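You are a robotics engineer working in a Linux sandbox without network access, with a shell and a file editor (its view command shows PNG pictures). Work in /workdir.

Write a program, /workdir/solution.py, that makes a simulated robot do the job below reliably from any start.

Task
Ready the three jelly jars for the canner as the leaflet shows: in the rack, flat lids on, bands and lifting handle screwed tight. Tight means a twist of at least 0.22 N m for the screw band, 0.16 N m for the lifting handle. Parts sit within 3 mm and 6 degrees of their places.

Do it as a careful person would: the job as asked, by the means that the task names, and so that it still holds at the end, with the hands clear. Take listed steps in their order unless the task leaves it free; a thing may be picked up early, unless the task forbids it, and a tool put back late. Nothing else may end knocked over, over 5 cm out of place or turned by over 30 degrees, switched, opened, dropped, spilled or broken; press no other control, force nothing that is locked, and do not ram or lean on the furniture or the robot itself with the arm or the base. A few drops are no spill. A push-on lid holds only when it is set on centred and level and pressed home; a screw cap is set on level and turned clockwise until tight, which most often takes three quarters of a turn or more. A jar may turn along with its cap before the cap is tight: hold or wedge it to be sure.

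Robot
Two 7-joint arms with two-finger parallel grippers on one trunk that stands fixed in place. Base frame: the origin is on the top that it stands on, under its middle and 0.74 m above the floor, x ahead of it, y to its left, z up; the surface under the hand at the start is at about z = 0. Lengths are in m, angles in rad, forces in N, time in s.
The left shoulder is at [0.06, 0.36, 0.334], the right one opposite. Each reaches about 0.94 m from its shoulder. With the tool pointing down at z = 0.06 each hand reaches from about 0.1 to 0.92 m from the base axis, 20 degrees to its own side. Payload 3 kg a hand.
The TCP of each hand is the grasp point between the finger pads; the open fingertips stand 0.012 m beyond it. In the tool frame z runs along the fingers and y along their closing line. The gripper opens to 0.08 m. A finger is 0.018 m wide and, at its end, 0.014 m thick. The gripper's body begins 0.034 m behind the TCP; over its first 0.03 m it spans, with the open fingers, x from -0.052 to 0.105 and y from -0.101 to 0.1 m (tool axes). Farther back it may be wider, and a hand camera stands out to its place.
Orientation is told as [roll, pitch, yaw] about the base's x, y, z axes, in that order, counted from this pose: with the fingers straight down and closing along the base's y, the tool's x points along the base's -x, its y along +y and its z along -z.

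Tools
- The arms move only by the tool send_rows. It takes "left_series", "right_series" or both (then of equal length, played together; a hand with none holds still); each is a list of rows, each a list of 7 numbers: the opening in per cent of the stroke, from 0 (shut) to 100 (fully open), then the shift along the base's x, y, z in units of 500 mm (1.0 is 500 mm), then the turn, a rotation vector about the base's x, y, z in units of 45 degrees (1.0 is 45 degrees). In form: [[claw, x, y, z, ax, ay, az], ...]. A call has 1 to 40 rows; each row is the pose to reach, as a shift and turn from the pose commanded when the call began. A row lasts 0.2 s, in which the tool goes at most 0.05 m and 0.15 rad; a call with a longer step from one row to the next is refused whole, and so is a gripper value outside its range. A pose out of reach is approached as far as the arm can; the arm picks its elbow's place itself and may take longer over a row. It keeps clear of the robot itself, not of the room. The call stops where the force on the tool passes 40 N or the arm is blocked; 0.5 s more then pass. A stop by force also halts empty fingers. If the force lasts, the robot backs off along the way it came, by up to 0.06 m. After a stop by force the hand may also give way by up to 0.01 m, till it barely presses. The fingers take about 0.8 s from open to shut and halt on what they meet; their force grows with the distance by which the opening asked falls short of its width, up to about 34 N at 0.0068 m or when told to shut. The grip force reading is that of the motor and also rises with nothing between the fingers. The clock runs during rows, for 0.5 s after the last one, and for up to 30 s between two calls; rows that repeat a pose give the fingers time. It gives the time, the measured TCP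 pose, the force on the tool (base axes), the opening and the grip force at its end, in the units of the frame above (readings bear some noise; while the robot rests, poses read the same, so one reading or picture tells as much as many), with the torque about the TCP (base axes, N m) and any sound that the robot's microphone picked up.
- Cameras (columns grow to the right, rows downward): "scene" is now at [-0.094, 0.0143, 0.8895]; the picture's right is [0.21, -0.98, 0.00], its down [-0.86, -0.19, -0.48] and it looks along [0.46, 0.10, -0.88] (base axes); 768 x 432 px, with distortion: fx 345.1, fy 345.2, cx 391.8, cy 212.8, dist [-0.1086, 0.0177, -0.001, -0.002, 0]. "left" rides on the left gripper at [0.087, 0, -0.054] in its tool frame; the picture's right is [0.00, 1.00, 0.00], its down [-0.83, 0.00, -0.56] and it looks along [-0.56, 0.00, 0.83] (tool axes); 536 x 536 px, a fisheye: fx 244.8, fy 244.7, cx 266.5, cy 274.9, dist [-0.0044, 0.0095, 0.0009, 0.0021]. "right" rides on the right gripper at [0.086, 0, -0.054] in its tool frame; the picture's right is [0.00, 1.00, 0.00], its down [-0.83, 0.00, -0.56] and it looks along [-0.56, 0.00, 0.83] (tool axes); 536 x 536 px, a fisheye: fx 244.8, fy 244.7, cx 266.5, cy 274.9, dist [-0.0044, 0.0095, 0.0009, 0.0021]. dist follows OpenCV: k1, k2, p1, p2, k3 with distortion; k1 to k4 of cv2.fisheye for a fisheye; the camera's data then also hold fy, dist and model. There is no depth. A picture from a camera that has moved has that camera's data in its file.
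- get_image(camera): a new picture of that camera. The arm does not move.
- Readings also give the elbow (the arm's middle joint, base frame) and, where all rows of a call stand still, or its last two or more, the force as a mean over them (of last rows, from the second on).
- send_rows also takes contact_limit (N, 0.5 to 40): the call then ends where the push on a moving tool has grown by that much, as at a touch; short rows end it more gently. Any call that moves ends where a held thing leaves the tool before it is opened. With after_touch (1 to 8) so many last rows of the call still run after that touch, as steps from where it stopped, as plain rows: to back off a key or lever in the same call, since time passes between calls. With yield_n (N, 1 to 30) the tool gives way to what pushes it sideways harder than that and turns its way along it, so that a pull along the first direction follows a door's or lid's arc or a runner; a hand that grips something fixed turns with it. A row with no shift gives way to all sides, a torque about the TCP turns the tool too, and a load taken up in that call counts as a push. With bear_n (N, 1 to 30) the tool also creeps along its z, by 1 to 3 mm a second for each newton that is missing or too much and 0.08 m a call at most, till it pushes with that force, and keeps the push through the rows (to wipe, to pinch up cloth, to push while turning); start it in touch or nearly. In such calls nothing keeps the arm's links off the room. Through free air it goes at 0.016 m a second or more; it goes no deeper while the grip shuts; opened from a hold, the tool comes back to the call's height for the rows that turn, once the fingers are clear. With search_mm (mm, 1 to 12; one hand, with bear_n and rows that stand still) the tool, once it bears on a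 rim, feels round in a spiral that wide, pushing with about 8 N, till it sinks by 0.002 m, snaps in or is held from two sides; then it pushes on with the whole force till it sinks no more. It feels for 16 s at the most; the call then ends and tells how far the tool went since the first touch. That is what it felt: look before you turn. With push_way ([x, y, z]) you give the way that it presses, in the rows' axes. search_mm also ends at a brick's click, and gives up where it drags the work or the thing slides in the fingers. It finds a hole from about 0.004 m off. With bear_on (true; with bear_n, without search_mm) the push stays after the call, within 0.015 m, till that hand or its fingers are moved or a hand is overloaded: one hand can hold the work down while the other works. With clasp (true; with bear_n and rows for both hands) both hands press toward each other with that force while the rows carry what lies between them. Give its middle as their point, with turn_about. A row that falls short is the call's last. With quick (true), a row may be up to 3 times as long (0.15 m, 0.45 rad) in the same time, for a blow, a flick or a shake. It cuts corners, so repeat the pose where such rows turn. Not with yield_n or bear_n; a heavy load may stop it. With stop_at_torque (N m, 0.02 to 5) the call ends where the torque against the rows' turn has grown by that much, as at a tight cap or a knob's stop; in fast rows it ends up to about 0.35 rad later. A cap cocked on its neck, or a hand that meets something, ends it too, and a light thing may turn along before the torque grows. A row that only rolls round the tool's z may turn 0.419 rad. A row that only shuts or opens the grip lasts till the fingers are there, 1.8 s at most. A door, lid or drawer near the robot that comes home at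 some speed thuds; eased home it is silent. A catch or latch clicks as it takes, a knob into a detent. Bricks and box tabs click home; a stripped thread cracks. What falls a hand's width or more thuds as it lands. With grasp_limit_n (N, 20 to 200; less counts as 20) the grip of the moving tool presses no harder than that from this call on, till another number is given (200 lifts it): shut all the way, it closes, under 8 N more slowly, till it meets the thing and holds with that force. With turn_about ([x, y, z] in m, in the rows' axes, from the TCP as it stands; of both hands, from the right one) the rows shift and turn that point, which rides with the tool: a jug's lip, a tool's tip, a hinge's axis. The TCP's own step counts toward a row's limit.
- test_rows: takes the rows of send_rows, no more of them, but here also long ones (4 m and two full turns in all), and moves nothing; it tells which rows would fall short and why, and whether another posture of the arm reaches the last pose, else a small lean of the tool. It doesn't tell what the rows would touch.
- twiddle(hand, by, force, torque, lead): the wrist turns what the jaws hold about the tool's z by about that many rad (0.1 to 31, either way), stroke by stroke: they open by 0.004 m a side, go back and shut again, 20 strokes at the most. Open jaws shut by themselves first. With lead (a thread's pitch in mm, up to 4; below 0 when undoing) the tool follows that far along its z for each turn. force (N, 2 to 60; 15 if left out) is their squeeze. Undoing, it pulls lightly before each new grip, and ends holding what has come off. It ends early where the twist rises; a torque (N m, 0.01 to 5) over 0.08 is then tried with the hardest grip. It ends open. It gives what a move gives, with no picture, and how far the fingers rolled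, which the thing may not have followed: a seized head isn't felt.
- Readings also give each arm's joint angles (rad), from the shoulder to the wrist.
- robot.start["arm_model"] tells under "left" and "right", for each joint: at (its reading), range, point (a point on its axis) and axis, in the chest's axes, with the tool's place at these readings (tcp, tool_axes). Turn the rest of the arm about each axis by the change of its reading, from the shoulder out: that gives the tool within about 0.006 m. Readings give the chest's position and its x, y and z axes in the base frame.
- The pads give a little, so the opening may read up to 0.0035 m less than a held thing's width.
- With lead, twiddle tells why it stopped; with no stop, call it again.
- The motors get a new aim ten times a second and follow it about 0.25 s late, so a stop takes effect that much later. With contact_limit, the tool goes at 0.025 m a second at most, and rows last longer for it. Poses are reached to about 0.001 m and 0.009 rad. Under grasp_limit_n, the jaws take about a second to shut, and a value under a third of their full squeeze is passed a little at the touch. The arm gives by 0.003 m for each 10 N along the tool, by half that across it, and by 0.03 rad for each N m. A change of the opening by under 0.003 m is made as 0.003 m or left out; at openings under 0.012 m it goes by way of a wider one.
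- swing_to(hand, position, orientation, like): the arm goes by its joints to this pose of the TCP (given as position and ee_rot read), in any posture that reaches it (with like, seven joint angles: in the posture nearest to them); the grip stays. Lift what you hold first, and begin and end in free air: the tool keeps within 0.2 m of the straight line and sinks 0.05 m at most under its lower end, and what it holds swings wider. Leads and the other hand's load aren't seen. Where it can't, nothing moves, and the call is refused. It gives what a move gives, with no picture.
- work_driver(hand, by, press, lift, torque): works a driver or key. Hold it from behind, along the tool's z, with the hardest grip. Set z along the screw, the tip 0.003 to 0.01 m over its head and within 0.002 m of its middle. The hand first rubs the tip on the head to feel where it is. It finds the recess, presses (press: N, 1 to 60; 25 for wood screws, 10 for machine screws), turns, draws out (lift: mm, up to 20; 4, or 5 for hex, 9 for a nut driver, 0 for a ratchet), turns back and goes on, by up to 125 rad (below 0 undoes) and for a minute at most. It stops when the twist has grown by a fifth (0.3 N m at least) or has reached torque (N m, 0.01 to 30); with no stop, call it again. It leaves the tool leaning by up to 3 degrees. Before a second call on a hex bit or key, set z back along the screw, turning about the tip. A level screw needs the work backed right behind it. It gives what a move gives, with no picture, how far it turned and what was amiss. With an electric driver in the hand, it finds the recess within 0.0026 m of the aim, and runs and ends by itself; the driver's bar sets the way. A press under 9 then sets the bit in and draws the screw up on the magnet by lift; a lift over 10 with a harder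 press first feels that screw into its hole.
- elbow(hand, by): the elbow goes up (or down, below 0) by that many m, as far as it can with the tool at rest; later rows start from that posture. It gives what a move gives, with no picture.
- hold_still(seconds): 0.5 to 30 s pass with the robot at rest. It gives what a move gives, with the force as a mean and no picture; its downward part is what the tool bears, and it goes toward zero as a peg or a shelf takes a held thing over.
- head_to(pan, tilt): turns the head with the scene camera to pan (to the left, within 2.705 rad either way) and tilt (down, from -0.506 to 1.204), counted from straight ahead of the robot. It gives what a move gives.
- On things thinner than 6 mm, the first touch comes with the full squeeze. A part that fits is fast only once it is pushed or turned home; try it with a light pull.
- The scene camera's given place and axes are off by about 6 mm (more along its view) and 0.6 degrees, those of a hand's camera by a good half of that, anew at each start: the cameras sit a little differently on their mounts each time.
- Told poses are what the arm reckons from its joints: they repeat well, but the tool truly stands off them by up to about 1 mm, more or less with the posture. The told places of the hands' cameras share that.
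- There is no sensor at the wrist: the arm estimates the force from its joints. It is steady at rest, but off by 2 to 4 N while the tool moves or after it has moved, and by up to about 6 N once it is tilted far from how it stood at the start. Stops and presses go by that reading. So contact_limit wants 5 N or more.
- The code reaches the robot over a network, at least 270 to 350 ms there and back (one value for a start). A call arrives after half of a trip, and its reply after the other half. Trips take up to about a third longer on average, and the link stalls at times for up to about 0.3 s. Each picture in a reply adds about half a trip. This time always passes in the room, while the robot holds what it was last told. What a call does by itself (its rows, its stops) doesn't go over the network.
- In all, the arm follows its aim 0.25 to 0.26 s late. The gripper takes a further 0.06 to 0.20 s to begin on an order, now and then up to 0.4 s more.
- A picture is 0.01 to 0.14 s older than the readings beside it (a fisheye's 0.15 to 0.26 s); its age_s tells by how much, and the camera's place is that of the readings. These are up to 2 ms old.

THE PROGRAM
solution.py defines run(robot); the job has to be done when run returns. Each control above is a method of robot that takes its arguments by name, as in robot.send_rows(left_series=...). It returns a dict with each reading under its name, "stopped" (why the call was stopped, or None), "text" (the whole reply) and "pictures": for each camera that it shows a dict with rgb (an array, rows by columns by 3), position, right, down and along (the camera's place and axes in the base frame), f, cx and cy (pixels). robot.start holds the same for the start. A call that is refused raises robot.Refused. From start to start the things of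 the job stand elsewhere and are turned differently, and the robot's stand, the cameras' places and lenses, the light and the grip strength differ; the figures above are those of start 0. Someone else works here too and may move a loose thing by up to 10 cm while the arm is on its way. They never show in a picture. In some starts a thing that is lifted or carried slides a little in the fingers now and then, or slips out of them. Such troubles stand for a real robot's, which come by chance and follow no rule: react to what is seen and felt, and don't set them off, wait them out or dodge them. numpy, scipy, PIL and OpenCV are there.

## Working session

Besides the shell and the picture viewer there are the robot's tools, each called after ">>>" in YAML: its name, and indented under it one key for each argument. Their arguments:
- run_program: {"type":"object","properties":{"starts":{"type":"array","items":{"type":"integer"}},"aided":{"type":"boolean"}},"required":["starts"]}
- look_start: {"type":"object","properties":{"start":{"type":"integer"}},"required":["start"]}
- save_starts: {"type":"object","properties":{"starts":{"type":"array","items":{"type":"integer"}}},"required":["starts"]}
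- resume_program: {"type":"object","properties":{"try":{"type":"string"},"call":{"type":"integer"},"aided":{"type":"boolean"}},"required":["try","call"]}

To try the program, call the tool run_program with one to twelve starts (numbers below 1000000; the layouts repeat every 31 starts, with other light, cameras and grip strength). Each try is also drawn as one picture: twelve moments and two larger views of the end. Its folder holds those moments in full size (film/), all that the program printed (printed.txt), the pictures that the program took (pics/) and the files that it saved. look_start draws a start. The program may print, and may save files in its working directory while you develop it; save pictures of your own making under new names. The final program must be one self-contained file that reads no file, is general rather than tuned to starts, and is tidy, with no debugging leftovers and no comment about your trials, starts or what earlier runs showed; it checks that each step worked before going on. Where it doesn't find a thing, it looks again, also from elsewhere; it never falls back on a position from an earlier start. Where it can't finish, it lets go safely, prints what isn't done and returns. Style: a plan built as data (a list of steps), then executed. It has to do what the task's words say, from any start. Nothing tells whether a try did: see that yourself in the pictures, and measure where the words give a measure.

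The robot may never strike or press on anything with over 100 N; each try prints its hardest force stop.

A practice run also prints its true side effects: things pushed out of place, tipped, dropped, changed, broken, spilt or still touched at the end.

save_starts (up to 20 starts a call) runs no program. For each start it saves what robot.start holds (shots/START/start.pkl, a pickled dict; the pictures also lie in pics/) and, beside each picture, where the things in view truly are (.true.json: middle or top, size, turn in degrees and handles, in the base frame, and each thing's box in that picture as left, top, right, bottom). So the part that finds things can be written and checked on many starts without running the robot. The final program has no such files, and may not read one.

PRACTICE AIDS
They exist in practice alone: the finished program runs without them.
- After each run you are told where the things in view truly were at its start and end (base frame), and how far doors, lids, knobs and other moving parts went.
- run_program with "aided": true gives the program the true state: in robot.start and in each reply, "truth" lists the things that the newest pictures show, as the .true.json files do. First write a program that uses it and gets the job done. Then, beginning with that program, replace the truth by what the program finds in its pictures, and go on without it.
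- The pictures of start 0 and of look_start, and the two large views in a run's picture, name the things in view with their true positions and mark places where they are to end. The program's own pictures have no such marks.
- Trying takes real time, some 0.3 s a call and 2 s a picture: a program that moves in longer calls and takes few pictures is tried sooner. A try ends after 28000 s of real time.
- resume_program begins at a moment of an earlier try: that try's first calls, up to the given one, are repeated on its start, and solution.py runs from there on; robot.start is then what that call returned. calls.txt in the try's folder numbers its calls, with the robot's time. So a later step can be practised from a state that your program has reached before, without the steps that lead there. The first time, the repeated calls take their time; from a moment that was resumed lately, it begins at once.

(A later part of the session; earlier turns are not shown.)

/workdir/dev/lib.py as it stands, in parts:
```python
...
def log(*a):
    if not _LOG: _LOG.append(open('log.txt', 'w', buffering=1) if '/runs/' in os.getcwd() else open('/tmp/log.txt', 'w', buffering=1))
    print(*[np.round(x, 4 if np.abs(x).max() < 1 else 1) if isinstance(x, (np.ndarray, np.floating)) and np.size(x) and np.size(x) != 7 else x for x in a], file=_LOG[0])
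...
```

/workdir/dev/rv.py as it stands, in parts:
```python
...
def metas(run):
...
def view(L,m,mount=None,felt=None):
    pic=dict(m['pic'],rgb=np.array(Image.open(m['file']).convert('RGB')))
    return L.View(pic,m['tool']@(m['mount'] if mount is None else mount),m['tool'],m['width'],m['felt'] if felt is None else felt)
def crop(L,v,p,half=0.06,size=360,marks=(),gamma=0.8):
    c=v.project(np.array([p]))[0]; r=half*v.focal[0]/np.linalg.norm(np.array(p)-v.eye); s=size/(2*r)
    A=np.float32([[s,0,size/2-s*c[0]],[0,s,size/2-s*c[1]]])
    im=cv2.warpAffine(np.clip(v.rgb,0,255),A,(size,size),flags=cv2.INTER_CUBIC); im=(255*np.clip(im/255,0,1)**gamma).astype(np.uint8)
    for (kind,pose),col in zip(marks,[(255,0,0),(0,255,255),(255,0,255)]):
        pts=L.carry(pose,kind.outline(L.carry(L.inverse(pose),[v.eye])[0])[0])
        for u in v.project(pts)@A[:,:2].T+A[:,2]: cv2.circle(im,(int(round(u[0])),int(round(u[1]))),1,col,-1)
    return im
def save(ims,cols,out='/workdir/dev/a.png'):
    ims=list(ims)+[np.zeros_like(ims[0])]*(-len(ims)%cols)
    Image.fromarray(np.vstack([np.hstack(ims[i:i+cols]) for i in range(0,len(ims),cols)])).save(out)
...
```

```bash
cd /workdir; for s in 0 1 4 9 18 24; do echo == $s; grep -n "^STEP\|TROUBLE\|SLIP\|REFUSED" runs/023_start$s/log.txt | cut -c1-70 | sed 's/STEP //; s/ the / /g' | tr '\n' ';'; echo; done
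```

```text
== 0
111:jar 1 into rack;160:jar 2 into rack;205:jar 3 into rack;208:TROUBLE there is no room to grasp a jar;238:jar 3 into rack;312:TROUBLE no jar shows on table;313:jar 3 into rack;394:TROUBLE there is no room to grasp a jar;425:jar 3 into rack;499:TROUBLE no jar shows on table;500:jar 3 into rack;645:jar 3 into rack;693:flat lid onto jar 1;728:       ERR lid after SLIP [ 1.4  1.  -1.1] tilt 2.7 true 1 [0.404,;759:flat lid onto jar 2;793:       ERR lid after SLIP [-1.9  0.7  1.1] tilt 0.2 true 0 [0.326,;807:flat lid onto jar 3;844:       ERR lid after SLIP [ 0.6 -1.  -0.1] tilt 11.4 true 1 [0.324;860:screw band onto jar 1;905:screw band of jar 1 tight;961:screw band onto jar 2;1008:screw band of jar 2 tight;1057:screw band onto jar 3;1106:screw band of jar 3 tight;1160:lifting handle onto stud;1208:lifting handle tight;
== 1
101:jar 1 into rack;148:jar 2 into rack;195:jar 3 into rack;227:       ERR jar after SLIP [-4.2 -1.1  3. ] tilt 2.2 true 2 [0.371,;254:jar 3 into rack;297:flat lid onto jar 1;328:       ERR lid after SLIP [-1.4 -0.4  3. ] tilt 3.1 true 0 [0.405,;342:flat lid onto jar 2;374:       ERR lid after SLIP [-1.9 -1.3  1.9] tilt 2.7 true 0 [0.326,;388:flat lid onto jar 3;433:screw band onto jar 1;477:screw band of jar 1 tight;509:TROUBLE band does not sit in its place;552:flat lid onto jar 1;656:TROUBLE fingers did not close on lid;702:flat lid onto jar 1;781:TROUBLE no lid shows on table;782:flat lid onto jar 1;890:TROUBLE lid is no longer between fingers;932:flat lid onto jar 1;1026:TROUBLE fingers did not close on lid;1078:flat lid onto jar 1;1157:TROUBLE there is no room to grasp a lid;1205:flat lid onto jar 1;1294:TROUBLE there is no room to grasp a lid;
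== 4
107:jar 1 into rack;177:jar 1 into rack;203:       ERR jar after SLIP [-0.5  0.9  3.2] tilt 4.6 true 0 [0.407,;219:jar 2 into rack;254:       ERR jar after SLIP [ 2.1 -1.  -5.2] tilt 8.4 true 1 [0.369,;290:jar 2 into rack;310:REFUSED [ 0.64  0.52 -1.33  2.53  0.76  0.66  1.3 ] [ 0.92 -0.2  -;311:TROUBLE left arm has no way to put jar down;348:jar 2 into rack;371:REFUSED [-0.18  0.28  1.31  2.68 -1.22  2.14 -3.24] [-1.    1.15  ;372:TROUBLE left arm has no way to put jar down;380:       ERR jar after SLIP [-2.4  0.2  3.7] tilt 8.4 true 5 [0.371,;414:jar 2 into rack;436:REFUSED [-0.76  0.15  0.39  2.32  0.92  0.01 -1.14] [-0.86  0.12  ;437:TROUBLE left arm has no way to put jar down;477:jar 2 into rack;499:REFUSED [-1.1   0.66  2.06  2.78 -1.23  0.93 -1.77] [-1.64  0.76  ;500:TROUBLE left arm has no way to put jar down;510:       ERR jar after SLIP [0.3 0.3 0.7] tilt 6.1 true 0 [0.371, 0.;545:jar 2 into rack;566:REFUSED [ 0.39 -0.33 -0.72  2.73 -0.54  0.73 -2.82] [ 1.52 -0.77 -;567:TROUBLE left arm has no way to put jar down;574:       ERR jar after SLIP [-0.3 -0.3 -0. ] tilt 1.9 true 2 [0.37, ;603:jar 2 into rack;646:jar 3 into rack;677:       ERR jar after SLIP [-2.2 -1.5 -6. ] tilt 5.4 true 3 [0.368,;715:jar 3 into rack;756:flat lid onto jar 1;790:       ERR lid after SLIP [ 1.4  0.8 -0.9] tilt 2.7 true 0 [0.403,;804:flat lid onto jar 2;845:flat lid onto jar 3;890:screw band onto jar 1;935:screw band of jar 1 tight;1012:TROUBLE band does not come tight;1054:screw band of jar 1 tight;1066:TROUBLE band does not sit in its place;1106:screw band of jar 1 tight;1117:TROUBLE band does not sit in its place;1154:screw band of jar 1 tight;1180:TROUBLE band does not show in its place;1217:screw band onto jar 2;1265:screw band of jar 2 tight;1316:TROUBLE band does not show in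 its place;1356:screw band onto jar 3;1402:screw band of jar 3 tight;1443:TROUBLE band does not sit in its place;1486:flat lid onto jar 3;1556:TROUBLE no lid shows on table;1557:flat lid onto jar 3;1621:TROUBLE no lid shows on table;1622:flat lid onto jar 3;1692:TROUBLE no lid shows on table;1693:flat lid onto jar 3;1762:TROUBLE no lid shows on table;
== 9
111:jar 1 into rack;141:       ERR jar after SLIP [-0.6  0.3  0.1] tilt 1.9 true 0 [0.353,;157:jar 2 into rack;187:       ERR jar after SLIP [-0.4  0.2  0.1] tilt 2.1 true 0 [0.275,;203:jar 3 into rack;238:       ERR jar after SLIP [-0.6 -0.   0.4] tilt 1.1 true 0 [0.275,;254:flat lid onto jar 1;304:TROUBLE lid does not sit in its place;351:flat lid onto jar 1;396:flat lid onto jar 2;426:       ERR lid after SLIP [-2.4  0.5  1.5] tilt 3.6 true 0 [0.275,;440:flat lid onto jar 3;485:screw band onto jar 1;517:       ERR band after SLIP [ 0.8  0.8 -2.4] tilt 1.0 true 0 [0.355;531:screw band of jar 1 tight;584:screw band onto jar 2;631:screw band of jar 2 tight;692:TROUBLE turning band was stopped: stopped in row 5 (right hand;736:screw band of jar 2 tight;751:TROUBLE turning band was stopped: stopped in row 28 (left hand;794:screw band of jar 2 tight;821:TROUBLE band does not come tight;865:screw band of jar 2 tight;890:screw band onto jar 3;920:       ERR band after SLIP [ 2.2  0.2 -3.3] tilt 21.6 true 3 [0.26;957:screw band onto jar 3;981:REFUSED [ 0.05  0.12 -0.44  2.66 -2.11 -0.19 -1.77] [ 0.32  0.05 -;982:TROUBLE right arm has no way to put band down;1018:screw band onto jar 3;1059:screw band of jar 3 tight;1071:REFUSED [ 0.68 -0.37  0.39  2.23  0.14  0.75  1.69] [0.77 0.16 0.;1072:TROUBLE left arm has no clear way;1111:screw band of jar 3 tight;1183:lifting handle onto stud;1186:TROUBLE there is no room to grasp a handle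;1227:lifting handle onto stud;1257:TROUBLE rack does not show;1292:lifting handle onto stud;1314:TROUBLE handle is no longer between fingers;1356:lifting handle onto stud;1380:TROUBLE fingers did not close on handle;1419:lifting handle onto stud;1516:       ERR handle after SLIP [ 6.8 -1.1 -0.8] tilt 5.6 true 4 [0.;1519:TROUBLE rack does not show;1564:lifting handle onto stud;1606:TROUBLE rack does not show;1615:       ERR handle after SLIP [-0.9 -0.5  0.1] tilt 86.5 true 83 [;
== 18
111:jar 1 into rack;143:       ERR jar after SLIP [-0.   0.4 -0.6] tilt 0.9 true 1 [0.404,;159:jar 2 into rack;179:TROUBLE jar is no longer between fingers;215:jar 2 into rack;286:jar 2 into rack;320:       ERR jar after SLIP [-1.1 -0.1 -0. ] tilt 0.5 true 0 [0.326,;336:jar 3 into rack;360:REFUSED [ 1.55  0.71 -1.61  2.78  1.22  1.43  0.07] [ 0.97  0.24 -;361:TROUBLE left arm has no way to put jar down;392:jar 3 into rack;434:flat lid onto jar 1;463:TROUBLE lid is no longer between fingers;513:flat lid onto jar 1;548:       ERR lid after SLIP [-0.7 -0.7 -0.7] tilt 2.5 true 1 [0.403,;564:flat lid onto jar 2;597:       ERR lid after SLIP [ 2.9  2.9 -1.9] tilt 7.9 true 0 [0.325,;613:       ERR lid after SLIP [ 0.6 -0.1  1.2] tilt 7.7 true 8 [0.327,;627:flat lid onto jar 3;630:TROUBLE there is no room to grasp a lid;679:flat lid onto jar 3;682:TROUBLE there is no room to grasp a lid;731:flat lid onto jar 3;734:TROUBLE there is no room to grasp a lid;781:flat lid onto jar 3;784:TROUBLE there is no room to grasp a lid;833:flat lid onto jar 3;836:TROUBLE there is no room to grasp a lid;882:flat lid onto jar 3;885:TROUBLE there is no room to grasp a lid;933:flat lid onto jar 3;936:TROUBLE there is no room to grasp a lid;
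== 24
110:jar 1 into rack;159:jar 2 into rack;202:jar 3 into rack;245:flat lid onto jar 1;293:flat lid onto jar 2;319:       ERR lid after SLIP [-0.6 -1.1 -0.2] tilt 1.2 true 1 [0.325,;333:flat lid onto jar 3;365:       ERR lid after SLIP [-0.2  0.2 -0.4] tilt 1.7 true 1 [0.325,;379:screw band onto jar 1;423:screw band of jar 1 tight;463:TROUBLE turning band was stopped: stopped in row 22 (right han;502:screw band of jar 1 tight;520:TROUBLE turning band was stopped: stopped in row 5 (right hand;561:screw band of jar 1 tight;582:TROUBLE turning band was stopped: stopped in row 31 (left hand;625:screw band of jar 1 tight;654:screw band onto jar 2;699:screw band of jar 2 tight;717:TROUBLE turning band was stopped: stopped in row 8 (right hand;755:screw band of jar 2 tight;773:TROUBLE turning band was stopped: stopped in row 20 (right han;815:screw band of jar 2 tight;867:screw band onto jar 3;893:REFUSED [-0.58  0.05 -0.21  2.8  -2.68 -0.4   1.82] [ 0.01 -0.05 -;895:TROUBLE right arm has no way to put band down;898:REFUSED [-0.49  0.04 -0.18  2.72 -2.74 -0.48  2.02] [-0.65 -0.03 -;899:TROUBLE right arm has no way to put band down;929:screw band onto jar 3;972:screw band of jar 3 tight;1253:lifting handle onto stud;1302:lifting handle tight;
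```

```bash
cd /workdir; cat > dev/lg.sh <<'E'
#!/bin/bash
# lg.sh run from to [width] : compact log
sed -n "$2,$3p" /workdir/runs/$1/log.txt | grep -v "option\|jar ways\| picture \|screwing" | sed 's/; the commanded pose is now the measured one//; s/ (the readings are from after the stop)//; s/, /,/g; s/  */ /g; s/\([^0-9]\)0\./\1./g' | cut -c1-${4:-200}
E
sed -n '1,110p;205,237p' runs/023_start0/log.txt | grep "found jar\|ERR jar\|PLAN\|TROUBLE" | cut -c1-150;  echo; sed -n '238,645p' runs/023_start0/log.txt | grep "found jar\|ERR jar\|PLAN\|TROUBLE" | cut -c1-150
```

```text
   found jar [0.1891 0.3534 0.0281] tilt 4 0.82 apart 1.000
       ERR jar [-0.9  1.4  0. ] tilt 0.0 true 0 [0.192, 0.352, 0.031] -110.0
   found jar [0.1889 0.3533 0.0279] tilt 5 0.82 apart 0.004
   found jar [0.419  0.2747 0.0421] tilt 3 0.75 apart 0.241
       ERR jar [0.4 0.5 0. ] tilt 0.0 true 0 [0.419, 0.275, 0.043] -93.0
   found jar [0.3214 0.294  0.0403] tilt 4 0.63 apart 0.100
       ERR jar [0.4 0.3 0. ] tilt 0.0 true 0 [0.323, 0.295, 0.043] -170.0
   found jar [0.4054 0.2504 0.017 ] tilt 17 0.39 apart 0.039
PLAN jar [0.1911 0.3534 0.031 ] tilt 0 2
PLAN jar [0.1911 0.3534 0.031 ] tilt 0 None
TROUBLE there is no room to grasp a jar
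   found jar [0.1866 0.3524 0.027 ] tilt 10 0.82 apart 0.257
   found jar [0.1865 0.3524 0.027 ] tilt 10 0.82 apart 0.257
   found jar [0.1867 0.3524 0.023 ] tilt 162 0.70 apart 0.257
   found jar [0.3206 0.1623 0.0502] tilt 22 0.26 apart 0.032

   found jar [0.1862 0.3528 0.0266] tilt 9 0.89 apart 0.258
   found jar [0.1899 0.3531 0.0241] tilt 173 0.81 apart 0.256
   found jar [0.3254 0.1312 0.0317] tilt 8 0.66 apart 0.005
   found jar [0.4043 0.0872 0.0326] tilt 6 0.60 apart 0.003
   found jar [0.3291 0.141  0.0407] tilt 99 0.41 apart 0.010
   found jar [0.323  0.1372 0.0338] tilt 5 0.68 apart 0.003
   found jar [0.402  0.0903 0.0335] tilt 2 0.66 apart 0.002
   found jar [0.3239 0.127  0.046 ] tilt 108 0.59 apart 0.015
   found jar [0.4015 0.084  0.0441] tilt 110 0.55 apart 0.012
   found jar [0.4022 0.1255 0.0275] tilt 61 0.30 apart 0.037
TROUBLE no jar shows on the table
   found jar [0.1874 0.3518 0.0277] tilt 8 0.82 apart 0.256
       ERR jar [-4.6 -0.2 -3.3] tilt 7.5 true 0 [0.192, 0.352, 0.031] -110.0
   found jar [0.4051 0.0839 0.0282] tilt 157 0.75 apart 0.008
   found jar [0.3242 0.129  0.0304] tilt 11 0.70 apart 0.007
   found jar [0.4005 0.0947 0.042 ] tilt 100 0.41 apart 0.010
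   found jar [0.331  0.1444 0.0428] tilt 68 0.27 apart 0.014
   found jar [0.3263 0.1427 0.0284] tilt 7 0.73 apart 0.009
   found jar [0.4032 0.0899 0.0333] tilt 1 0.66 apart 0.001
   found jar [0.3999 0.0817 0.0458] tilt 110 0.57 apart 0.014
   found jar [0.3094 0.1114 0.0511] tilt 15 0.34 apart 0.033
   found jar [0.4089 0.128  0.0253] tilt 63 0.27 apart 0.040
PLAN jar [0.1874 0.3518 0.0277] tilt 8 2
PLAN jar [0.1874 0.3518 0.0277] tilt 8 None
TROUBLE there is no room to grasp a jar
   found jar [0.1878 0.3508 0.0274] tilt 9 0.74 apart 0.255
   found jar [0.1876 0.3506 0.0272] tilt 9 0.72 apart 0.255
   found jar [0.1916 0.3526 0.0254] tilt 173 0.66 apart 0.255
   found jar [0.3198 0.1594 0.0481] tilt 23 0.31 apart 0.028
   found jar [0.3441 0.1957 0.0567] tilt 73 0.21 apart 0.067
   found jar [0.1864 0.3523 0.026 ] tilt 8 0.87 apart 0.257
   found jar [0.1897 0.3531 0.0233] tilt 173 0.81 apart 0.256
   found jar [0.325  0.1296 0.0309] tilt 10 0.74 apart 0.007
   found jar [0.4044 0.0881 0.0374] tilt 13 0.61 apart 0.004
   found jar [0.3308 0.1416 0.044 ] tilt 100 0.44 apart 0.013
   found jar [0.4028 0.0901 0.0344] tilt 3 0.70 apart 0.001
   found jar [0.323  0.1371 0.0337] tilt 6 0.68 apart 0.003
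   found jar [0.323  0.1268 0.0466] tilt 110 0.60 apart 0.015
   found jar [0.4001 0.0812 0.0472] tilt 111 0.54 apart 0.016
   found jar [0.4029 0.1266 0.0347] tilt 70 0.24 apart 0.037
TROUBLE no jar shows on the table
   found jar [0.191  0.3535 0.0307] tilt 3 0.82 apart 0.256
       ERR jar [-1.   1.2  0. ] tilt 0.0 true 0 [0.192, 0.352, 0.031] -110.0
   found jar [0.3257 0.1315 0.0331] tilt 8 0.70 apart 0.004
   found jar [0.4037 0.0904 0.0367] tilt 4 0.64 apart 0.003
   found jar [0.1972 0.3554 0.0384] tilt 97 0.52 apart 0.010
   found jar [0.3419 0.1591 0.059 ] tilt 103 0.27 apart 0.038
   found jar [0.3237 0.1403 0.0307] tilt 6 0.77 apart 0.006
   found jar [0.4037 0.0922 0.0324] tilt 4 0.73 apart 0.003
   found jar [0.3219 0.132  0.0414] tilt 109 0.58 apart 0.009
   found jar [0.4012 0.084  0.0436] tilt 111 0.55 apart 0.011
PLAN jar [0.191  0.3532 0.031 ] tilt 0 2
PLAN jar [0.191  0.3532 0.031 ] tilt 0 None
       ERR jar [-1.2 -0.2  0. ] tilt 0.0 true 0 [0.192, 0.352, 0.031] -110.0
       ERR jar by touch [-0.9  0.5  0.6] tilt 0.5 true 0 [0.192, 0.352, 0.031] -110.0
       ERR jar by touch [-0.6  0.8 -0.1] tilt 0.2 true 1 [0.16, 0.125, 0.116] -65.0
       ERR jar [ 0.4 -0.7  0. ] tilt 0.0 true 0 [0.404, 0.089, 0.034] -153.0
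       ERR jar [0.4 0.3 0. ] tilt 0.0 true 0 [0.326, 0.135, 0.034] 176.0
   found jar [0.1563 0.125  0.0276] tilt 8 0.79 apart 0.171
       ERR jar [0.2 0.7 0. ] tilt 0.0 true 0 [0.161, 0.125, 0.031] -65.0
   found jar [0.1595 0.1254 0.03  ] tilt 3 0.78 apart 0.002
   found jar [0.1524 0.1248 0.0171] tilt 149 0.65 apart 0.017
   found jar [0.3265 0.1351 0.0349] tilt 1 0.61 apart 0.001
   found jar [0.3845 0.0885 0.0274] tilt 4 0.16 apart 0.021
```

```bash
cd /workdir; dev/lg.sh 023_start1 455 509 250
```

```text
 hold (.3 .0 9.6 p-4.0 r.0) sighted (2.5 .0 7.5 p-4.2 r1.0) .79
 ERR band by touch [ 1.3 -.3 .4] tilt .3 true 0 [.444,-.404,.02] -101.0
 #180 r 357.0 [.4444,-.4051,.102] [.007,-.068,2.354] F [.1,-1.6,.7] Tz -.02 w .0547 q [-.02,.06,-.1,2.73,.11,.42,-2.57] 
route right [ .4051 -.1109 .1376] [ .74 .03 -.12 2.61 .08 .56 -2.59] 1
 #181 r 359.4 [.4052,-.1102,.1377] [.0,-.072,-3.142] F [.0,.0,.2] Tz .1 w .0547 q [.65,.04,-.03,2.61,.08,.56,-2.59] 
 grip band was (2.5 .0 7.5 p-4.2 r1.0) .64 now (2.7 .6 7.3 p-4.4 r-1.3) .43
 ERR band by touch [ .8 -.8 -.2] tilt .1 true 0 [.404,-.111,.128] -56.0
 stack 0 lid [ .6589 -.7799] .6198
 ERR lid [ .4 -.7 . ] tilt .0 true 0 [.405,-.111,.065] -71.0
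 #183 r 361.9 [.4054,-.1127,.0923] [.0,-.07,-3.142] F [-2.3,-2.0,-1.0] Tz .0 w .0547 q [.64,.16,-.02,2.61,.1,.43,-2.62] 
 #184 r 363.1 [.4056,-.1117,.0922] [.0,-.07,-3.142] F [-2.2,-3.7,-.6] Tz -.11 w .0547 q [.64,.17,-.02,2.6,.1,.43,-2.62] 
 ERR band over its place [ .2 .3 -.4] tilt .0 true 0 [.405,-.112,.083] -56.0
 #185 r 366.8 [.406,-.1108,.0773] [.002,-.07,-3.142] F [-1.6,-2.4,7.9] Tz .11 w .0547 q [.64,.21,-.01,2.6,.11,.39,-2.62] 
 high -.0003
 #186 r 368.6 [.4058,-.1109,.0772] [.002,-.07,-3.142] F [-.2,-2.3,.0] Tz .14 w .0686 q [.64,.21,-.01,2.6,.11,.39,-2.62] 
 #187 r 370.2 [.4083,-.1111,.1144] [.002,-.07,-3.142] F [-1.8,-2.5,.2] Tz -.07 w .0686 q [.63,.11,-.01,2.6,.08,.5,-2.6] 
 #188 r 371.5 [.4087,-.1118,.1343] [.002,-.07,-3.142] F [-.7,-1.2,-2.9] Tz -.04 w .0686 q [.63,.05,-.01,2.6,.08,.55,-2.59] 
 placed? band off [.0681 .1094] moved [-.1985 -.7594] score .73 tipped .80 tilt 1.4
 ERR band [ .4 -.6 . ] tilt .0 true 0 [.405,-.111,.068] -56.0
STEP screw band of jar 1 tight
 #190 r 374.2 [.4087,-.1117,.1342] [.002,-.07,-3.142] F [-.8,-1.1,-3.0] Tz -.06 w .0686 q [.63,.05,-.01,2.6,.08,.55,-2.59] 
route right [ .4054 -.1116 .144 ] [ .04 . .58 2.65 -. .49 -3.48] 1
 #191 r 376.5 [.4053,-.1113,.1441] [-.004,.0,-2.175] F [.7,-1.9,1.1] Tz .08 w .0686 q [.6,.0,.02,2.65,.01,.5,-3.49] 
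 placed? band off [-.0635 .9579] moved [-.0635 .9579] score .83 tipped .90 tilt 1.4
 ERR band [.4 .4 . ] tilt .0 true 0 [.405,-.111,.068] -56.0
 #193 r 378.4 [.4052,-.1109,.0988] [.003,.003,-2.176] F [-.6,.5,-1.0] Tz .02 w .0686 q [.6,.14,.03,2.65,-.02,.35,-3.47] 
 #194 r 380.5 [.4053,-.1107,.074] [.003,.003,-2.176] F [-.8,-1.0,.1] Tz .19 w .0686 q [.59,.22,.03,2.64,-.03,.28,-3.46] 
 #195 r 382.1 [.4053,-.1106,.0741] [.002,-.007,-2.176] F [-.5,-1.4,.1] Tz .15 w .0554 q [.6,.22,.03,2.63,-.03,.3,-3.46] 
 #196 r 384.0 [.4062,-.1096,.0734] [.012,.0,-2.178] F [-7.0,-4.3,27.1] Tz .0 w .0554 q [.6,.22,.02,2.63,-.05,.29,-3.44] 
 #197 r 391.5 [.4051,-.1088,.0639] [.0,-.003,-1.085] F [-8.7,-.3,26.4] Tz .27 w .0552 q [1.56,.39,-.78,2.57,.78,.39,1.16] 
 turned 5.19 [('band',[.406,-.11,.064],10.0,0),('jar',[.406,-.11,.034],-13.0,0),('rack',[.353,-.11,.013],-90.0,0)]
 #198 r 393.8 [.4051,-.1087,.0637] [.002,-.003,-1.089] F [-.5,-1.5,-3.0] Tz -.01 w .0701 q [1.56,.39,-.78,2.57,.78,.39,1.16] 
 #199 r 395.5 [.4053,-.1106,.1257] [.002,-.003,-1.091] F [-1.1,-1.5,-1.2] Tz .06 w .0703 q [1.89,.18,-1.2,2.64,.36,.47,1.46] 
route right [ .4051 -.1088 .1401] [ .29 .02 .34 2.64 -.01 .48 -3.54] 1
 #200 r 400.9 [.3922,-.1105,.1117] [.068,.005,1.54] F [-.9,-.9,-1.2] Tz .04 w .0703 q [1.18,.1,-.52,2.64,.2,.48,-1.05] 
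 #201 r 405.3 [.4052,-.1089,.14] [.0,-.002,-2.107] F [-1.6,-1.5,-.7] Tz .16 w .0703 q [.59,.02,.04,2.64,-.0,.48,-3.55] 
 placed? band off [ 2.2 10.2] moved [2.4 8.4] score .31 tipped .34 tilt 5.9
 ERR band [-26.5 -7.4 15.1] tilt .0 true 69 [.434,-.093,.049] -29.0
TROUBLE the band does not sit in its place
```

```bash
cd /workdir; dev/lg.sh 023_start4 1402 1443 250
```

```text
STEP screw band of jar 3 tight
route left [.36 .56 .34] [-.52 -.59 -.06 2.62 -.04 1.12 -2.13] 1
 #533 l 1183.5 [.3597,.5596,.3402] [.004,.002,-1.573] F [.7,-1.8,1.5] Tz -.03 w .0693 q [-.51,-.6,-.08,2.62,-.04,1.11,-2.12] 
route right [.3336 .1673 .144 ] [ .27 .59 .86 2.02 -.62 .81 -3.4 ] 2
 #534 r 1188.1 [.4184,.0038,.1318] [.234,-.181,-2.775] F [1.1,.3,.5] Tz -.17 w .0704 q [.15,.43,.7,2.14,-.48,1.01,-2.37] 
 #535 r 1190.5 [.3333,.1673,.1438] [-.002,-.005,-1.382] F [.5,1.4,.5] Tz .14 w .0704 q [.26,.6,.87,2.02,-.63,.82,-3.4] 
 placed? band off [ 2.7 -.4] moved [ 2.7 -.4] score .86 tipped .88 tilt .7
 ERR band [ 1.2 -.2 . ] tilt .0 true 0 [.335,.167,.068] 57.0
 #537 r 1192.4 [.3363,.1662,.0993] [.004,.004,-1.388] F [1.2,1.3,-1.5] Tz .14 w .0704 q [.31,.68,.79,2.01,-.72,.75,-3.34] 
 #538 r 1194.6 [.3367,.1668,.0737] [-.005,.002,-1.388] F [1.3,1.8,.5] Tz .03 w .0704 q [.34,.73,.75,1.99,-.76,.72,-3.33] 
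 #539 r 1196.7 [.3365,.1669,.0738] [-.005,.002,-1.388] F [1.3,1.8,.5] Tz -.01 w .0554 q [.34,.73,.75,2.0,-.76,.72,-3.33] 
 #540 r 1198.6 [.3363,.1684,.0732] [-.012,.004,-1.384] F [-3.4,-6.5,26.9] Tz -.04 w .0554 q [.34,.74,.76,1.99,-.75,.73,-3.34] 
 #541 r 1204.4 [.3368,.1687,.0663] [.0,-.002,2.124] F [-.5,-.8,1.8] Tz .13 w .0556 q [.81,.58,.27,2.03,-.28,.56,-.85] ['stopped in row 15 (right hand): the torque grew by the amount asked']
 turned 2.78 [('band',[.336,.169,.066],-103.0,0),('jar',[.336,.169,.034],102.0,0),('rack',[.364,.211,.013],-94.0,0)]
 #542 r 1206.2 [.3371,.1698,.066] [-.002,-.006,2.122] F [-4.5,-8.4,28.0] Tz .07 w .0554 q [.81,.59,.28,2.02,-.28,.56,-.85] 
 #543 r 1208.2 [.3369,.1701,.0658] [-.002,-.005,1.878] F [-3.9,-9.8,28.9] Tz .03 w .0554 q [.85,.58,.23,2.03,-.23,.56,-.64] 
 turned 3.02 [('band',[.336,.17,.065],-117.0,0),('jar',[.336,.17,.034],101.0,0),('rack',[.364,.213,.013],-93.0,0)]
 #544 r 1211.5 [.3367,.1704,.0645] [.002,-.004,-.298] F [-4.9,-5.4,28.7] Tz .12 w .0554 q [1.28,.58,-.19,2.02,.19,.55,1.26] 
 turned 5.20 [('band',[.336,.17,.064],119.0,0),('jar',[.336,.17,.034],101.0,0),('rack',[.364,.213,.013],-93.0,0)]
 #545 r 1213.8 [.3366,.1705,.0642] [.004,-.004,-.298] F [.2,2.4,-.4] Tz .15 w .0693 q [1.28,.58,-.19,2.02,.19,.55,1.26] 
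 #546 r 1215.4 [.3366,.1685,.1219] [.0,.002,-.304] F [1.2,.3,.3] Tz -.11 w .0695 q [1.3,.45,-.21,2.05,.15,.66,1.29] 
route right [.3367 .1704 .1401] [ .28 .61 .86 2.01 -.64 .82 -3.39] 2
 #547 r 1222.0 [.532,.2156,.31] [-.375,.281,3.035] F [.1,.8,-.7] Tz .17 w .0695 q [.43,.47,.52,1.7,-.42,.59,-1.95] 
 #548 r 1224.9 [.3366,.1698,.1398] [.002,-.002,-1.388] F [.1,.9,.6] Tz .05 w .0695 q [.27,.62,.87,2.0,-.65,.82,-3.38] 
 placed? band off [-3.1 5.9] moved [-3.6 2.3] score .24 tipped .24 tilt 2.8
 ERR band [-10.9 -30.3 15.1] tilt .0 true 69 [.344,.203,.049] 140.0
TROUBLE the band does not sit in its place
```

```bash
cd /workdir; ls runs/023_start1 runs/023_start1/film; sed -n 195,203p runs/023_start1/calls.txt | cut -c1-300; cat > /tmp/v.py <<'E'
import sys; sys.path.insert(0,'/workdir/dev')
import rv, lib as L, numpy as np
ims=[]
for run,ns,p in (('023_start1',(192,202),(.405,-.11,.06)),('023_start4',(536,549),(.336,.17,.06))):
    M=rv.metas(run)
    for n in ns: ims.append(rv.crop(L,rv.view(L,M[n]),p,0.12,450))
rv.save(ims,2)
E
python3 /tmp/v.py
```

```text
runs/023_start1:
calls.txt
film
film.png
log.txt
pics
printed.txt
solution.py
views.pkl

runs/023_start1/film:
00_0s.png
01_16s.png
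02_53s.png
03_92s.png
04_148s.png
05_191s.png
06_274s.png
07_342s.png
08_477s.png
09_599s.png
10_803s.png
11_850s.png
195 382.1 s send_rows
196 384.0 s send_rows
197 391.5 s send_rows
198 393.8 s send_rows
199 395.5 s send_rows
200 400.9 s swing_to
201 405.3 s swing_to
202 405.6 s get_image
203 407.5 s send_rows
```

View /workdir/dev/a.png

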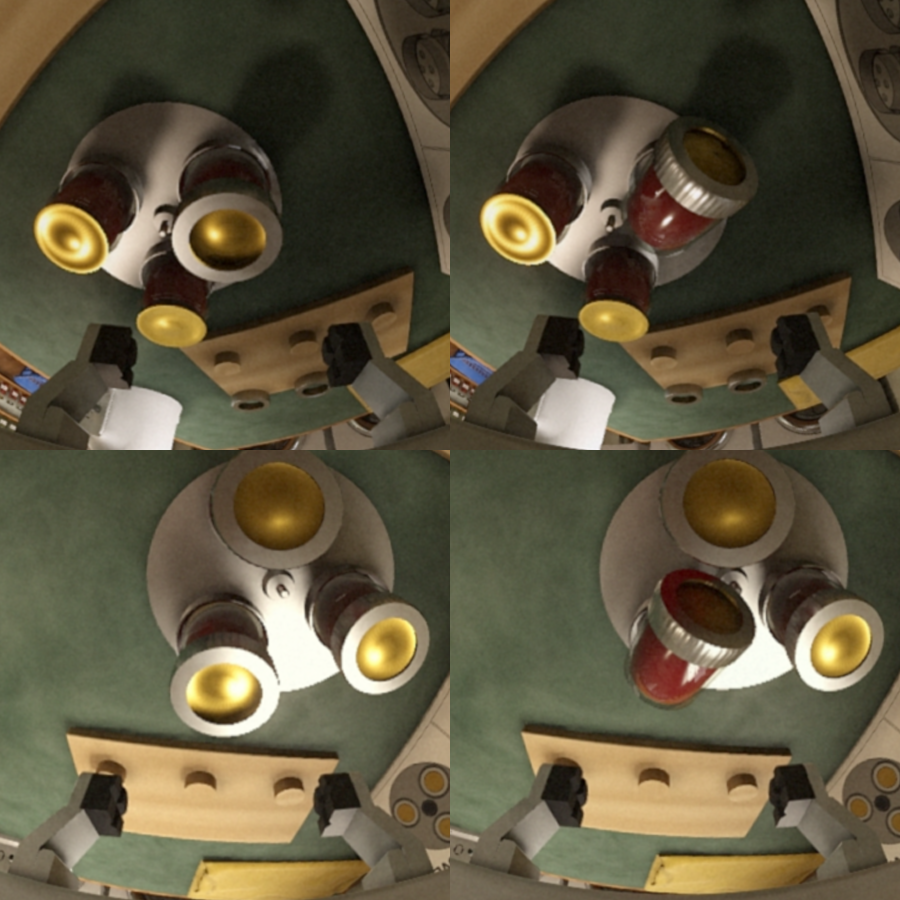

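```bash
cd /workdir; cat dev/xlib.py; cat runs/022_start0/solution.py | tail -40; grep -h "turned\|TROUBLE\|^STEP screw" runs/023_start24/log.txt | cut -c1-170 | head -60
```

```text
import numpy as np, os, sys, time, pickle
from scipy.spatial.transform import Rotation as Rot
R0=np.diag([-1.,1,-1])
def pose(r,h):
    return np.array(r[h+'_position']), Rot.from_euler('xyz',r[h+'_ee_rot']).as_matrix()@R0
def ori(yaw=0,pitch=0,roll=0):
    return Rot.from_euler('ZYX',[yaw,pitch,roll],degrees=True).as_matrix()@R0
class X:
    def __init__(s,robot):
        s.robot=robot; s.r=robot.start; s.g={'left':100,'right':100}; s.n=0
        if 'left_position' not in s.r: s.r=robot.hold_still(seconds=0.5)
    def log(s,tag,h):
        r=s.r
        print(tag,h,r['clock'],r[h+'_position'],r[h+'_ee_rot'],'F',r[h+'_force'],'T',r[h+'_ft_torque'],'w',r[h+'_grip_width'],r[h+'_grip_force'],[l[:110] for l in r['text'].split('\n') if not l.startswith(('left','right','chest','head','clock'))] or '')
    def move(s,h,p,R=None,g=None,v=0.045,hold=1,**kw):
        p0,Rc=pose(s.r,h)
        if R is None: R=Rc
        if g is not None: s.g[h]=g
        d=np.array(p)-p0; w=Rot.from_matrix(R@Rc.T).as_rotvec()
        n=max(1,int(np.ceil(max(np.linalg.norm(d)/v,np.linalg.norm(w)/0.14))))
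        n=min(n,39)
        rows=[[s.g[h],*(d*k/n/0.5),*(w*k/n/(np.pi/4))] for k in range(1,n+1)]
        rows+=[rows[-1]]*hold
        s.r=s.robot.send_rows(**{h+'_series':[[float(x) for x in r] for r in rows]},**kw)
        s.log('move',h)
    def rows(s,h,rows,**kw):
        s.r=s.robot.send_rows(**{h+'_series':[[float(x) for x in r] for r in rows]},**kw); s.log('rows',h)
    def rel(s,h,d,**kw): s.move(h,pose(s.r,h)[0]+d,**kw)
    def grip(s,h,g,**kw):
        s.g[h]=g; s.rows(h,[[g,0,0,0,0,0,0]]*2,**kw)
    def pic(s,c):
        r=s.robot.get_image(camera=c); s.truth=r.get('truth'); return r
    def show(s,*names):
        for t in s.truth or []:
            if any(n in t['name'] for n in names): print('   T',t['name'],t['centre'],t['yaw'],t['tilt'],{k:v for k,v in t.items() if k not in('name','centre','yaw','tilt','size','foot_top_z','box')} or '')
def quiet():
    sys.stdout=open('log.txt','w',buffering=1)

def near(x,c,r=0.03):
    print('   T',' | '.join('%s %s y%d t%d'%(t['name'].split()[-1],t['centre'],t['yaw'],t['tilt']) for t in x.truth if 'yaw' in t and (np.hypot(t['centre'][0]-c[0],t['centre'][1]-c[1])<r or 'rack' in t['name'])))
def relyaw(x,c,a='band',b='jar',r=0.03):
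    T=x.r.get('truth') or []
    f=lambda n:[t for t in T if t['name'].split()[-1]==n and np.hypot(t['centre'][0]-c[0],t['centre'][1]-c[1])<r]
    A,B=f(a),f(b)
    if not A or not B: return 'none'
    return '%s y%d %s y%d z%.3f rel %d'%(b,B[0]['yaw'],a,A[0]['yaw'],A[0]['centre'][2],(A[0]['yaw']-B[0]['yaw'])%360)
            c,k,q=h.rank(goals,np.zeros(48),h.surroundings(),[1.7 if h is L else -3.3])[0]
            h.travel(goals[k],q); seq=[(h.q,h.pose)]
            for i in range(5):
                h.roll(0.95,0.2); seq.append((h.q,h.pose)); log('Q',h.q.round(2))
            h.roll(-4.75,0.38); seq.append((h.q,h.pose)); log('Q',h.q.round(2))
            h.roll(4.75,0.2); seq.append((h.q,h.pose)); log('Q',h.q.round(2))
            h.roll(-4.75,0.38); seq.append((h.q,h.pose)); log('Q',h.q.round(2))
            h.send(np.zeros((20,3))); seq.append((h.q,h.pose)); log('Q',h.q.round(2))
            D.append((h.side,seq))
    pickle.dump(D,open('rolls.pkl','wb'))
    log(robot.test_rows(right_series=[[100,-0.5,-0.5,-0.2,0,0,0]])['text'])
    h=R; job.use(R); rng=np.random.default_rng(0); S=[]
    home=np.array([-0.3,-0.1,0.0,2.5,0.0,0.7,-0.5]); swing(h,home)
    n=0
    while n<45:
        a=rng.uniform(-0.9,0.2); r=rng.uniform(0.17,0.26); z=rng.uniform(0.1,0.2)
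        g=frame((0.06+r*np.cos(a),-0.36+r*np.sin(a),z))@spin(Z,a)@spin(Y,rng.uniform(0,0.6))@spin(Z,rng.uniform(-3.2,3.2))@frame(axes=TOOL_DOWN)
        Q=h.chain.postures(g[None])[1]; Q=Q[(h.chain.margin(Q)>0.08)&(np.abs(Q[:,2])<0.5)]
        if not len(Q): continue
        q=Q[np.argmin(np.abs(Q[:,2]))]
        P=carry(g,hand_points(0.08)[0]); d=clearance(P,h.chain.column(),0,0.3); b=h.chain.place(q)[1]
        db=clearance(b[8:],h.chain.column(),h.chain.radii[8:],0.3)
        if min(d,db)>0.06 or min(d,db)<0.0 or P[:,2].min()<0.08: continue
        n+=1
        res=swing(h,(home+q)/2); res2=swing(h,q); back=swing(h,(home+q)/2); back2=swing(h,home)
        log('OWN hand %.3f arm %.3f'%(d,db),q.round(2),res,'|',res2,'|',back,'|',back2); S.append(('own',q,res2,back))
    home=np.array([0.9,0.2,0.1,2.0,0.0,0.9,-0.5]); swing(h,home); n=0
    while n<25:
        a=rng.uniform(-1.0,0.0); r=rng.uniform(0.14,0.26); z=rng.uniform(0.1,0.2)
        g=frame((0.06+r*np.cos(a),0.36+r*np.sin(a),z))@spin(Z,1.3)@spin(Y,-rng.uniform(0,0.3))@spin(Z,rng.uniform(-3.2,3.2))@frame(axes=TOOL_DOWN)
        Q=h.chain.postures(g[None])[1]; Q=Q[(h.chain.margin(Q)>0.08)&(np.abs(Q[:,2])<0.5)]
        if not len(Q): continue
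        q=Q[np.argmin(np.abs(Q[:,2]))]; O=L.chain.solids(L.rest)
        P=carry(g,hand_points(0.08)[0]); d=clearance(P,O,0,0.3); b=h.chain.place(q)[1]
        db=clearance(b,O,h.chain.radii,0.3)
        if min(d,db)>0.07 or min(d,db)<0.0 or P[:,2].min()<0.08: continue
        n+=1
        res2=swing(h,q); back=swing(h,home)
        log('OTHER hand %.3f arm %.3f'%(d,db),q.round(2),res2,'|',back); S.append(('other',q,res2,back))
    pickle.dump((S,L.rest),open('swings.pkl','wb'))
STEP screw band onto jar 1
STEP screw band of jar 1 tight
     turned 5.19 [('band', [0.405, -0.109, 0.064], 95.0, 0), ('jar', [0.405, -0.109, 0.034], -82.0, 0), ('rack', [0.352, -0.11, 0.013], -90.0, 0)]
     turned 7.10 [('band', [0.405, -0.108, 0.062], -15.0, 0), ('jar', [0.405, -0.108, 0.034], -81.0, 0), ('rack', [0.353, -0.11, 0.013], -90.0, 0)]
     turned 8.13 [('band', [0.406, -0.108, 0.062], -74.0, 0), ('jar', [0.405, -0.108, 0.034], -87.0, 0), ('rack', [0.353, -0.109, 0.013], -90.0, 0)]
TROUBLE turning the band was stopped: stopped in row 22 (right hand): the force on the tool passed its limit at 40 N (the readings are from after the stop); the commanded
STEP screw band of jar 1 tight
     turned 8.28 [('band', [0.406, -0.108, 0.062], -81.0, 1), ('jar', [0.405, -0.108, 0.034], -94.0, 1), ('rack', [0.353, -0.109, 0.013], -90.0, 0)]
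TROUBLE turning the band was stopped: stopped in row 5 (right hand): the force on the tool passed its limit at 40 N (the readings are from after the stop); the commanded 
STEP screw band of jar 1 tight
     turned 9.73 [('band', [0.407, -0.111, 0.062], -166.0, 0), ('jar', [0.407, -0.111, 0.034], -177.0, 0), ('rack', [0.354, -0.11, 0.013], -91.0, 0)]
TROUBLE turning the band was stopped: stopped in row 31 (left hand): the force on the tool passed its limit at 40 N (the readings are from after the stop); the commanded 
STEP screw band of jar 1 tight
     turned 9.83 [('band', [0.407, -0.111, 0.062], -175.0, 0), ('jar', [0.407, -0.111, 0.034], 173.0, 0), ('rack', [0.354, -0.11, 0.013], -91.0, 0)]
     turned 9.97 [('band', [0.408, -0.112, 0.062], 177.0, 0), ('jar', [0.408, -0.112, 0.034], 165.0, 0), ('rack', [0.355, -0.11, 0.013], -91.0, 0)]
STEP screw band onto jar 2
STEP screw band of jar 2 tight
     turned 1.15 [('band', [0.331, -0.064, 0.067], -73.0, 0), ('jar', [0.331, -0.064, 0.034], -107.0, 0), ('rack', [0.355, -0.11, 0.013], -91.0, 0)]
TROUBLE turning the band was stopped: stopped in row 8 (right hand): the force on the tool passed its limit at 40 N (the readings are from after the stop); the commanded 
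STEP screw band of jar 2 tight
     turned 4.65 [('band', [0.332, -0.063, 0.064], 87.0, 0), ('jar', [0.332, -0.063, 0.034], -107.0, 0), ('rack', [0.355, -0.109, 0.013], -92.0, 0)]
TROUBLE turning the band was stopped: stopped in row 20 (right hand): the force on the tool passed its limit at 40 N (the readings are from after the stop); the commanded
STEP screw band of jar 2 tight
     turned 7.11 [('band', [0.332, -0.059, 0.062], -53.0, 0), ('jar', [0.332, -0.06, 0.034], -110.0, 0), ('rack', [0.355, -0.107, 0.013], -93.0, 0)]
     turned 9.00 [('band', [0.335, -0.058, 0.061], -161.0, 0), ('jar', [0.335, -0.058, 0.034], -160.0, 0), ('rack', [0.357, -0.105, 0.013], -94.0, 0)]
     turned 9.85 [('band', [0.336, -0.059, 0.062], 150.0, 0), ('jar', [0.336, -0.059, 0.034], 152.0, 0), ('rack', [0.357, -0.105, 0.013], -94.0, 0)]
     turned 10.04 [('band', [0.335, -0.06, 0.062], 137.0, 0), ('jar', [0.335, -0.06, 0.034], 139.0, 0), ('rack', [0.357, -0.106, 0.013], -94.0, 0)]
     turned 10.13 [('band', [0.336, -0.06, 0.062], 132.0, 0), ('jar', [0.336, -0.06, 0.034], 134.0, 0), ('rack', [0.357, -0.106, 0.013], -94.0, 0)]
STEP screw band onto jar 3
TROUBLE the right arm has no way to put the band down
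TROUBLE the right arm has no way to put the band down
STEP screw band onto jar 3
STEP screw band of jar 3 tight
     turned 5.20 [('band', [0.329, -0.148, 0.064], -164.0, 0), ('jar', [0.329, -0.148, 0.034], 0.0, 0), ('rack', [0.358, -0.106, 0.013], -94.0, 0)]
     turned 7.11 [('band', [0.329, -0.148, 0.062], 90.0, 0), ('jar', [0.329, -0.148, 0.034], 13.0, 0), ('rack', [0.357, -0.105, 0.013], -95.0, 0)]
     turned 7.90 [('band', [0.329, -0.148, 0.062], 45.0, 0), ('jar', [0.329, -0.148, 0.034], 11.0, 0), ('rack', [0.357, -0.105, 0.013], -95.0, 0)]
     turned 8.14 [('band', [0.329, -0.15, 0.061], 31.0, 0), ('jar', [0.329, -0.15, 0.034], -2.0, 0), ('rack', [0.358, -0.106, 0.013], -95.0, 0)]
     turned 10.04 [('band', [0.329, -0.15, 0.061], -77.0, 0), ('jar', [0.329, -0.15, 0.034], -110.0, 0), ('rack', [0.358, -0.106, 0.013], -95.0, 0)]
     turned 10.40 [('band', [0.329, -0.15, 0.061], -98.0, 0), ('jar', [0.329, -0.15, 0.034], -131.0, 0), ('rack', [0.358, -0.106, 0.013], -95.0, 0)]
     turned 10.50 [('band', [0.329, -0.15, 0.062], -102.0, 0), ('jar', [0.329, -0.15, 0.034], -134.0, 0), ('rack', [0.358, -0.106, 0.013], -95.0, 0)]
     turned 10.62 [('band', [0.33, -0.15, 0.062], -109.0, 0), ('jar', [0.33, -0.15, 0.034], -141.0, 0), ('rack', [0.358, -0.107, 0.013], -95.0, 0)]
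     turned 5.20 [('handle', [0.359, -0.109, 0.075], -89.0, 0), ('rack', [0.359, -0.109, 0.013], -95.0, 0)]
     turned 10.40 [('handle', [0.358, -0.109, 0.075], -30.0, 0), ('rack', [0.358, -0.109, 0.013], -95.0, 0)]
     turned 15.38 [('handle', [0.358, -0.109, 0.074], 47.0, 0), ('rack', [0.358, -0.109, 0.013], -95.0, 0)]
     turned 15.60 [('handle', [0.358, -0.11, 0.074], 36.0, 0), ('rack', [0.358, -0.109, 0.013], -95.0, 0)]
     turned 20.79 [('handle', [0.358, -0.11, 0.073], 99.0, 0), ('rack', [0.358, -0.109, 0.013], -95.0, 0)]
     turned 22.59 [('handle', [0.358, -0.11, 0.073], -4.0, 0), ('rack', [0.358, -0.11, 0.013], -95.0, 0)]
     turned 24.49 [('handle', [0.358, -0.11, 0.072], -114.0, 0), ('rack', [0.358, -0.11, 0.013], -95.0, 0)]
     turned 24.91 [('handle', [0.358, -0.11, 0.072], -139.0, 0), ('rack', [0.358, -0.11, 0.013], -94.0, 0)]
     turned 25.15 [('handle', [0.359, -0.111, 0.072], -150.0, 0), ('rack', [0.359, -0.111, 0.013], -95.0, 0)]
     turned 25.60 [('handle', [0.359, -0.111, 0.072], -148.0, 0), ('rack', [0.359, -0.111, 0.013], -93.0, 0)]
     turned 25.63 [('handle', [0.361, -0.113, 0.072], -150.0, 0), ('rack', [0.361, -0.113, 0.013], -95.0, 0)]
```

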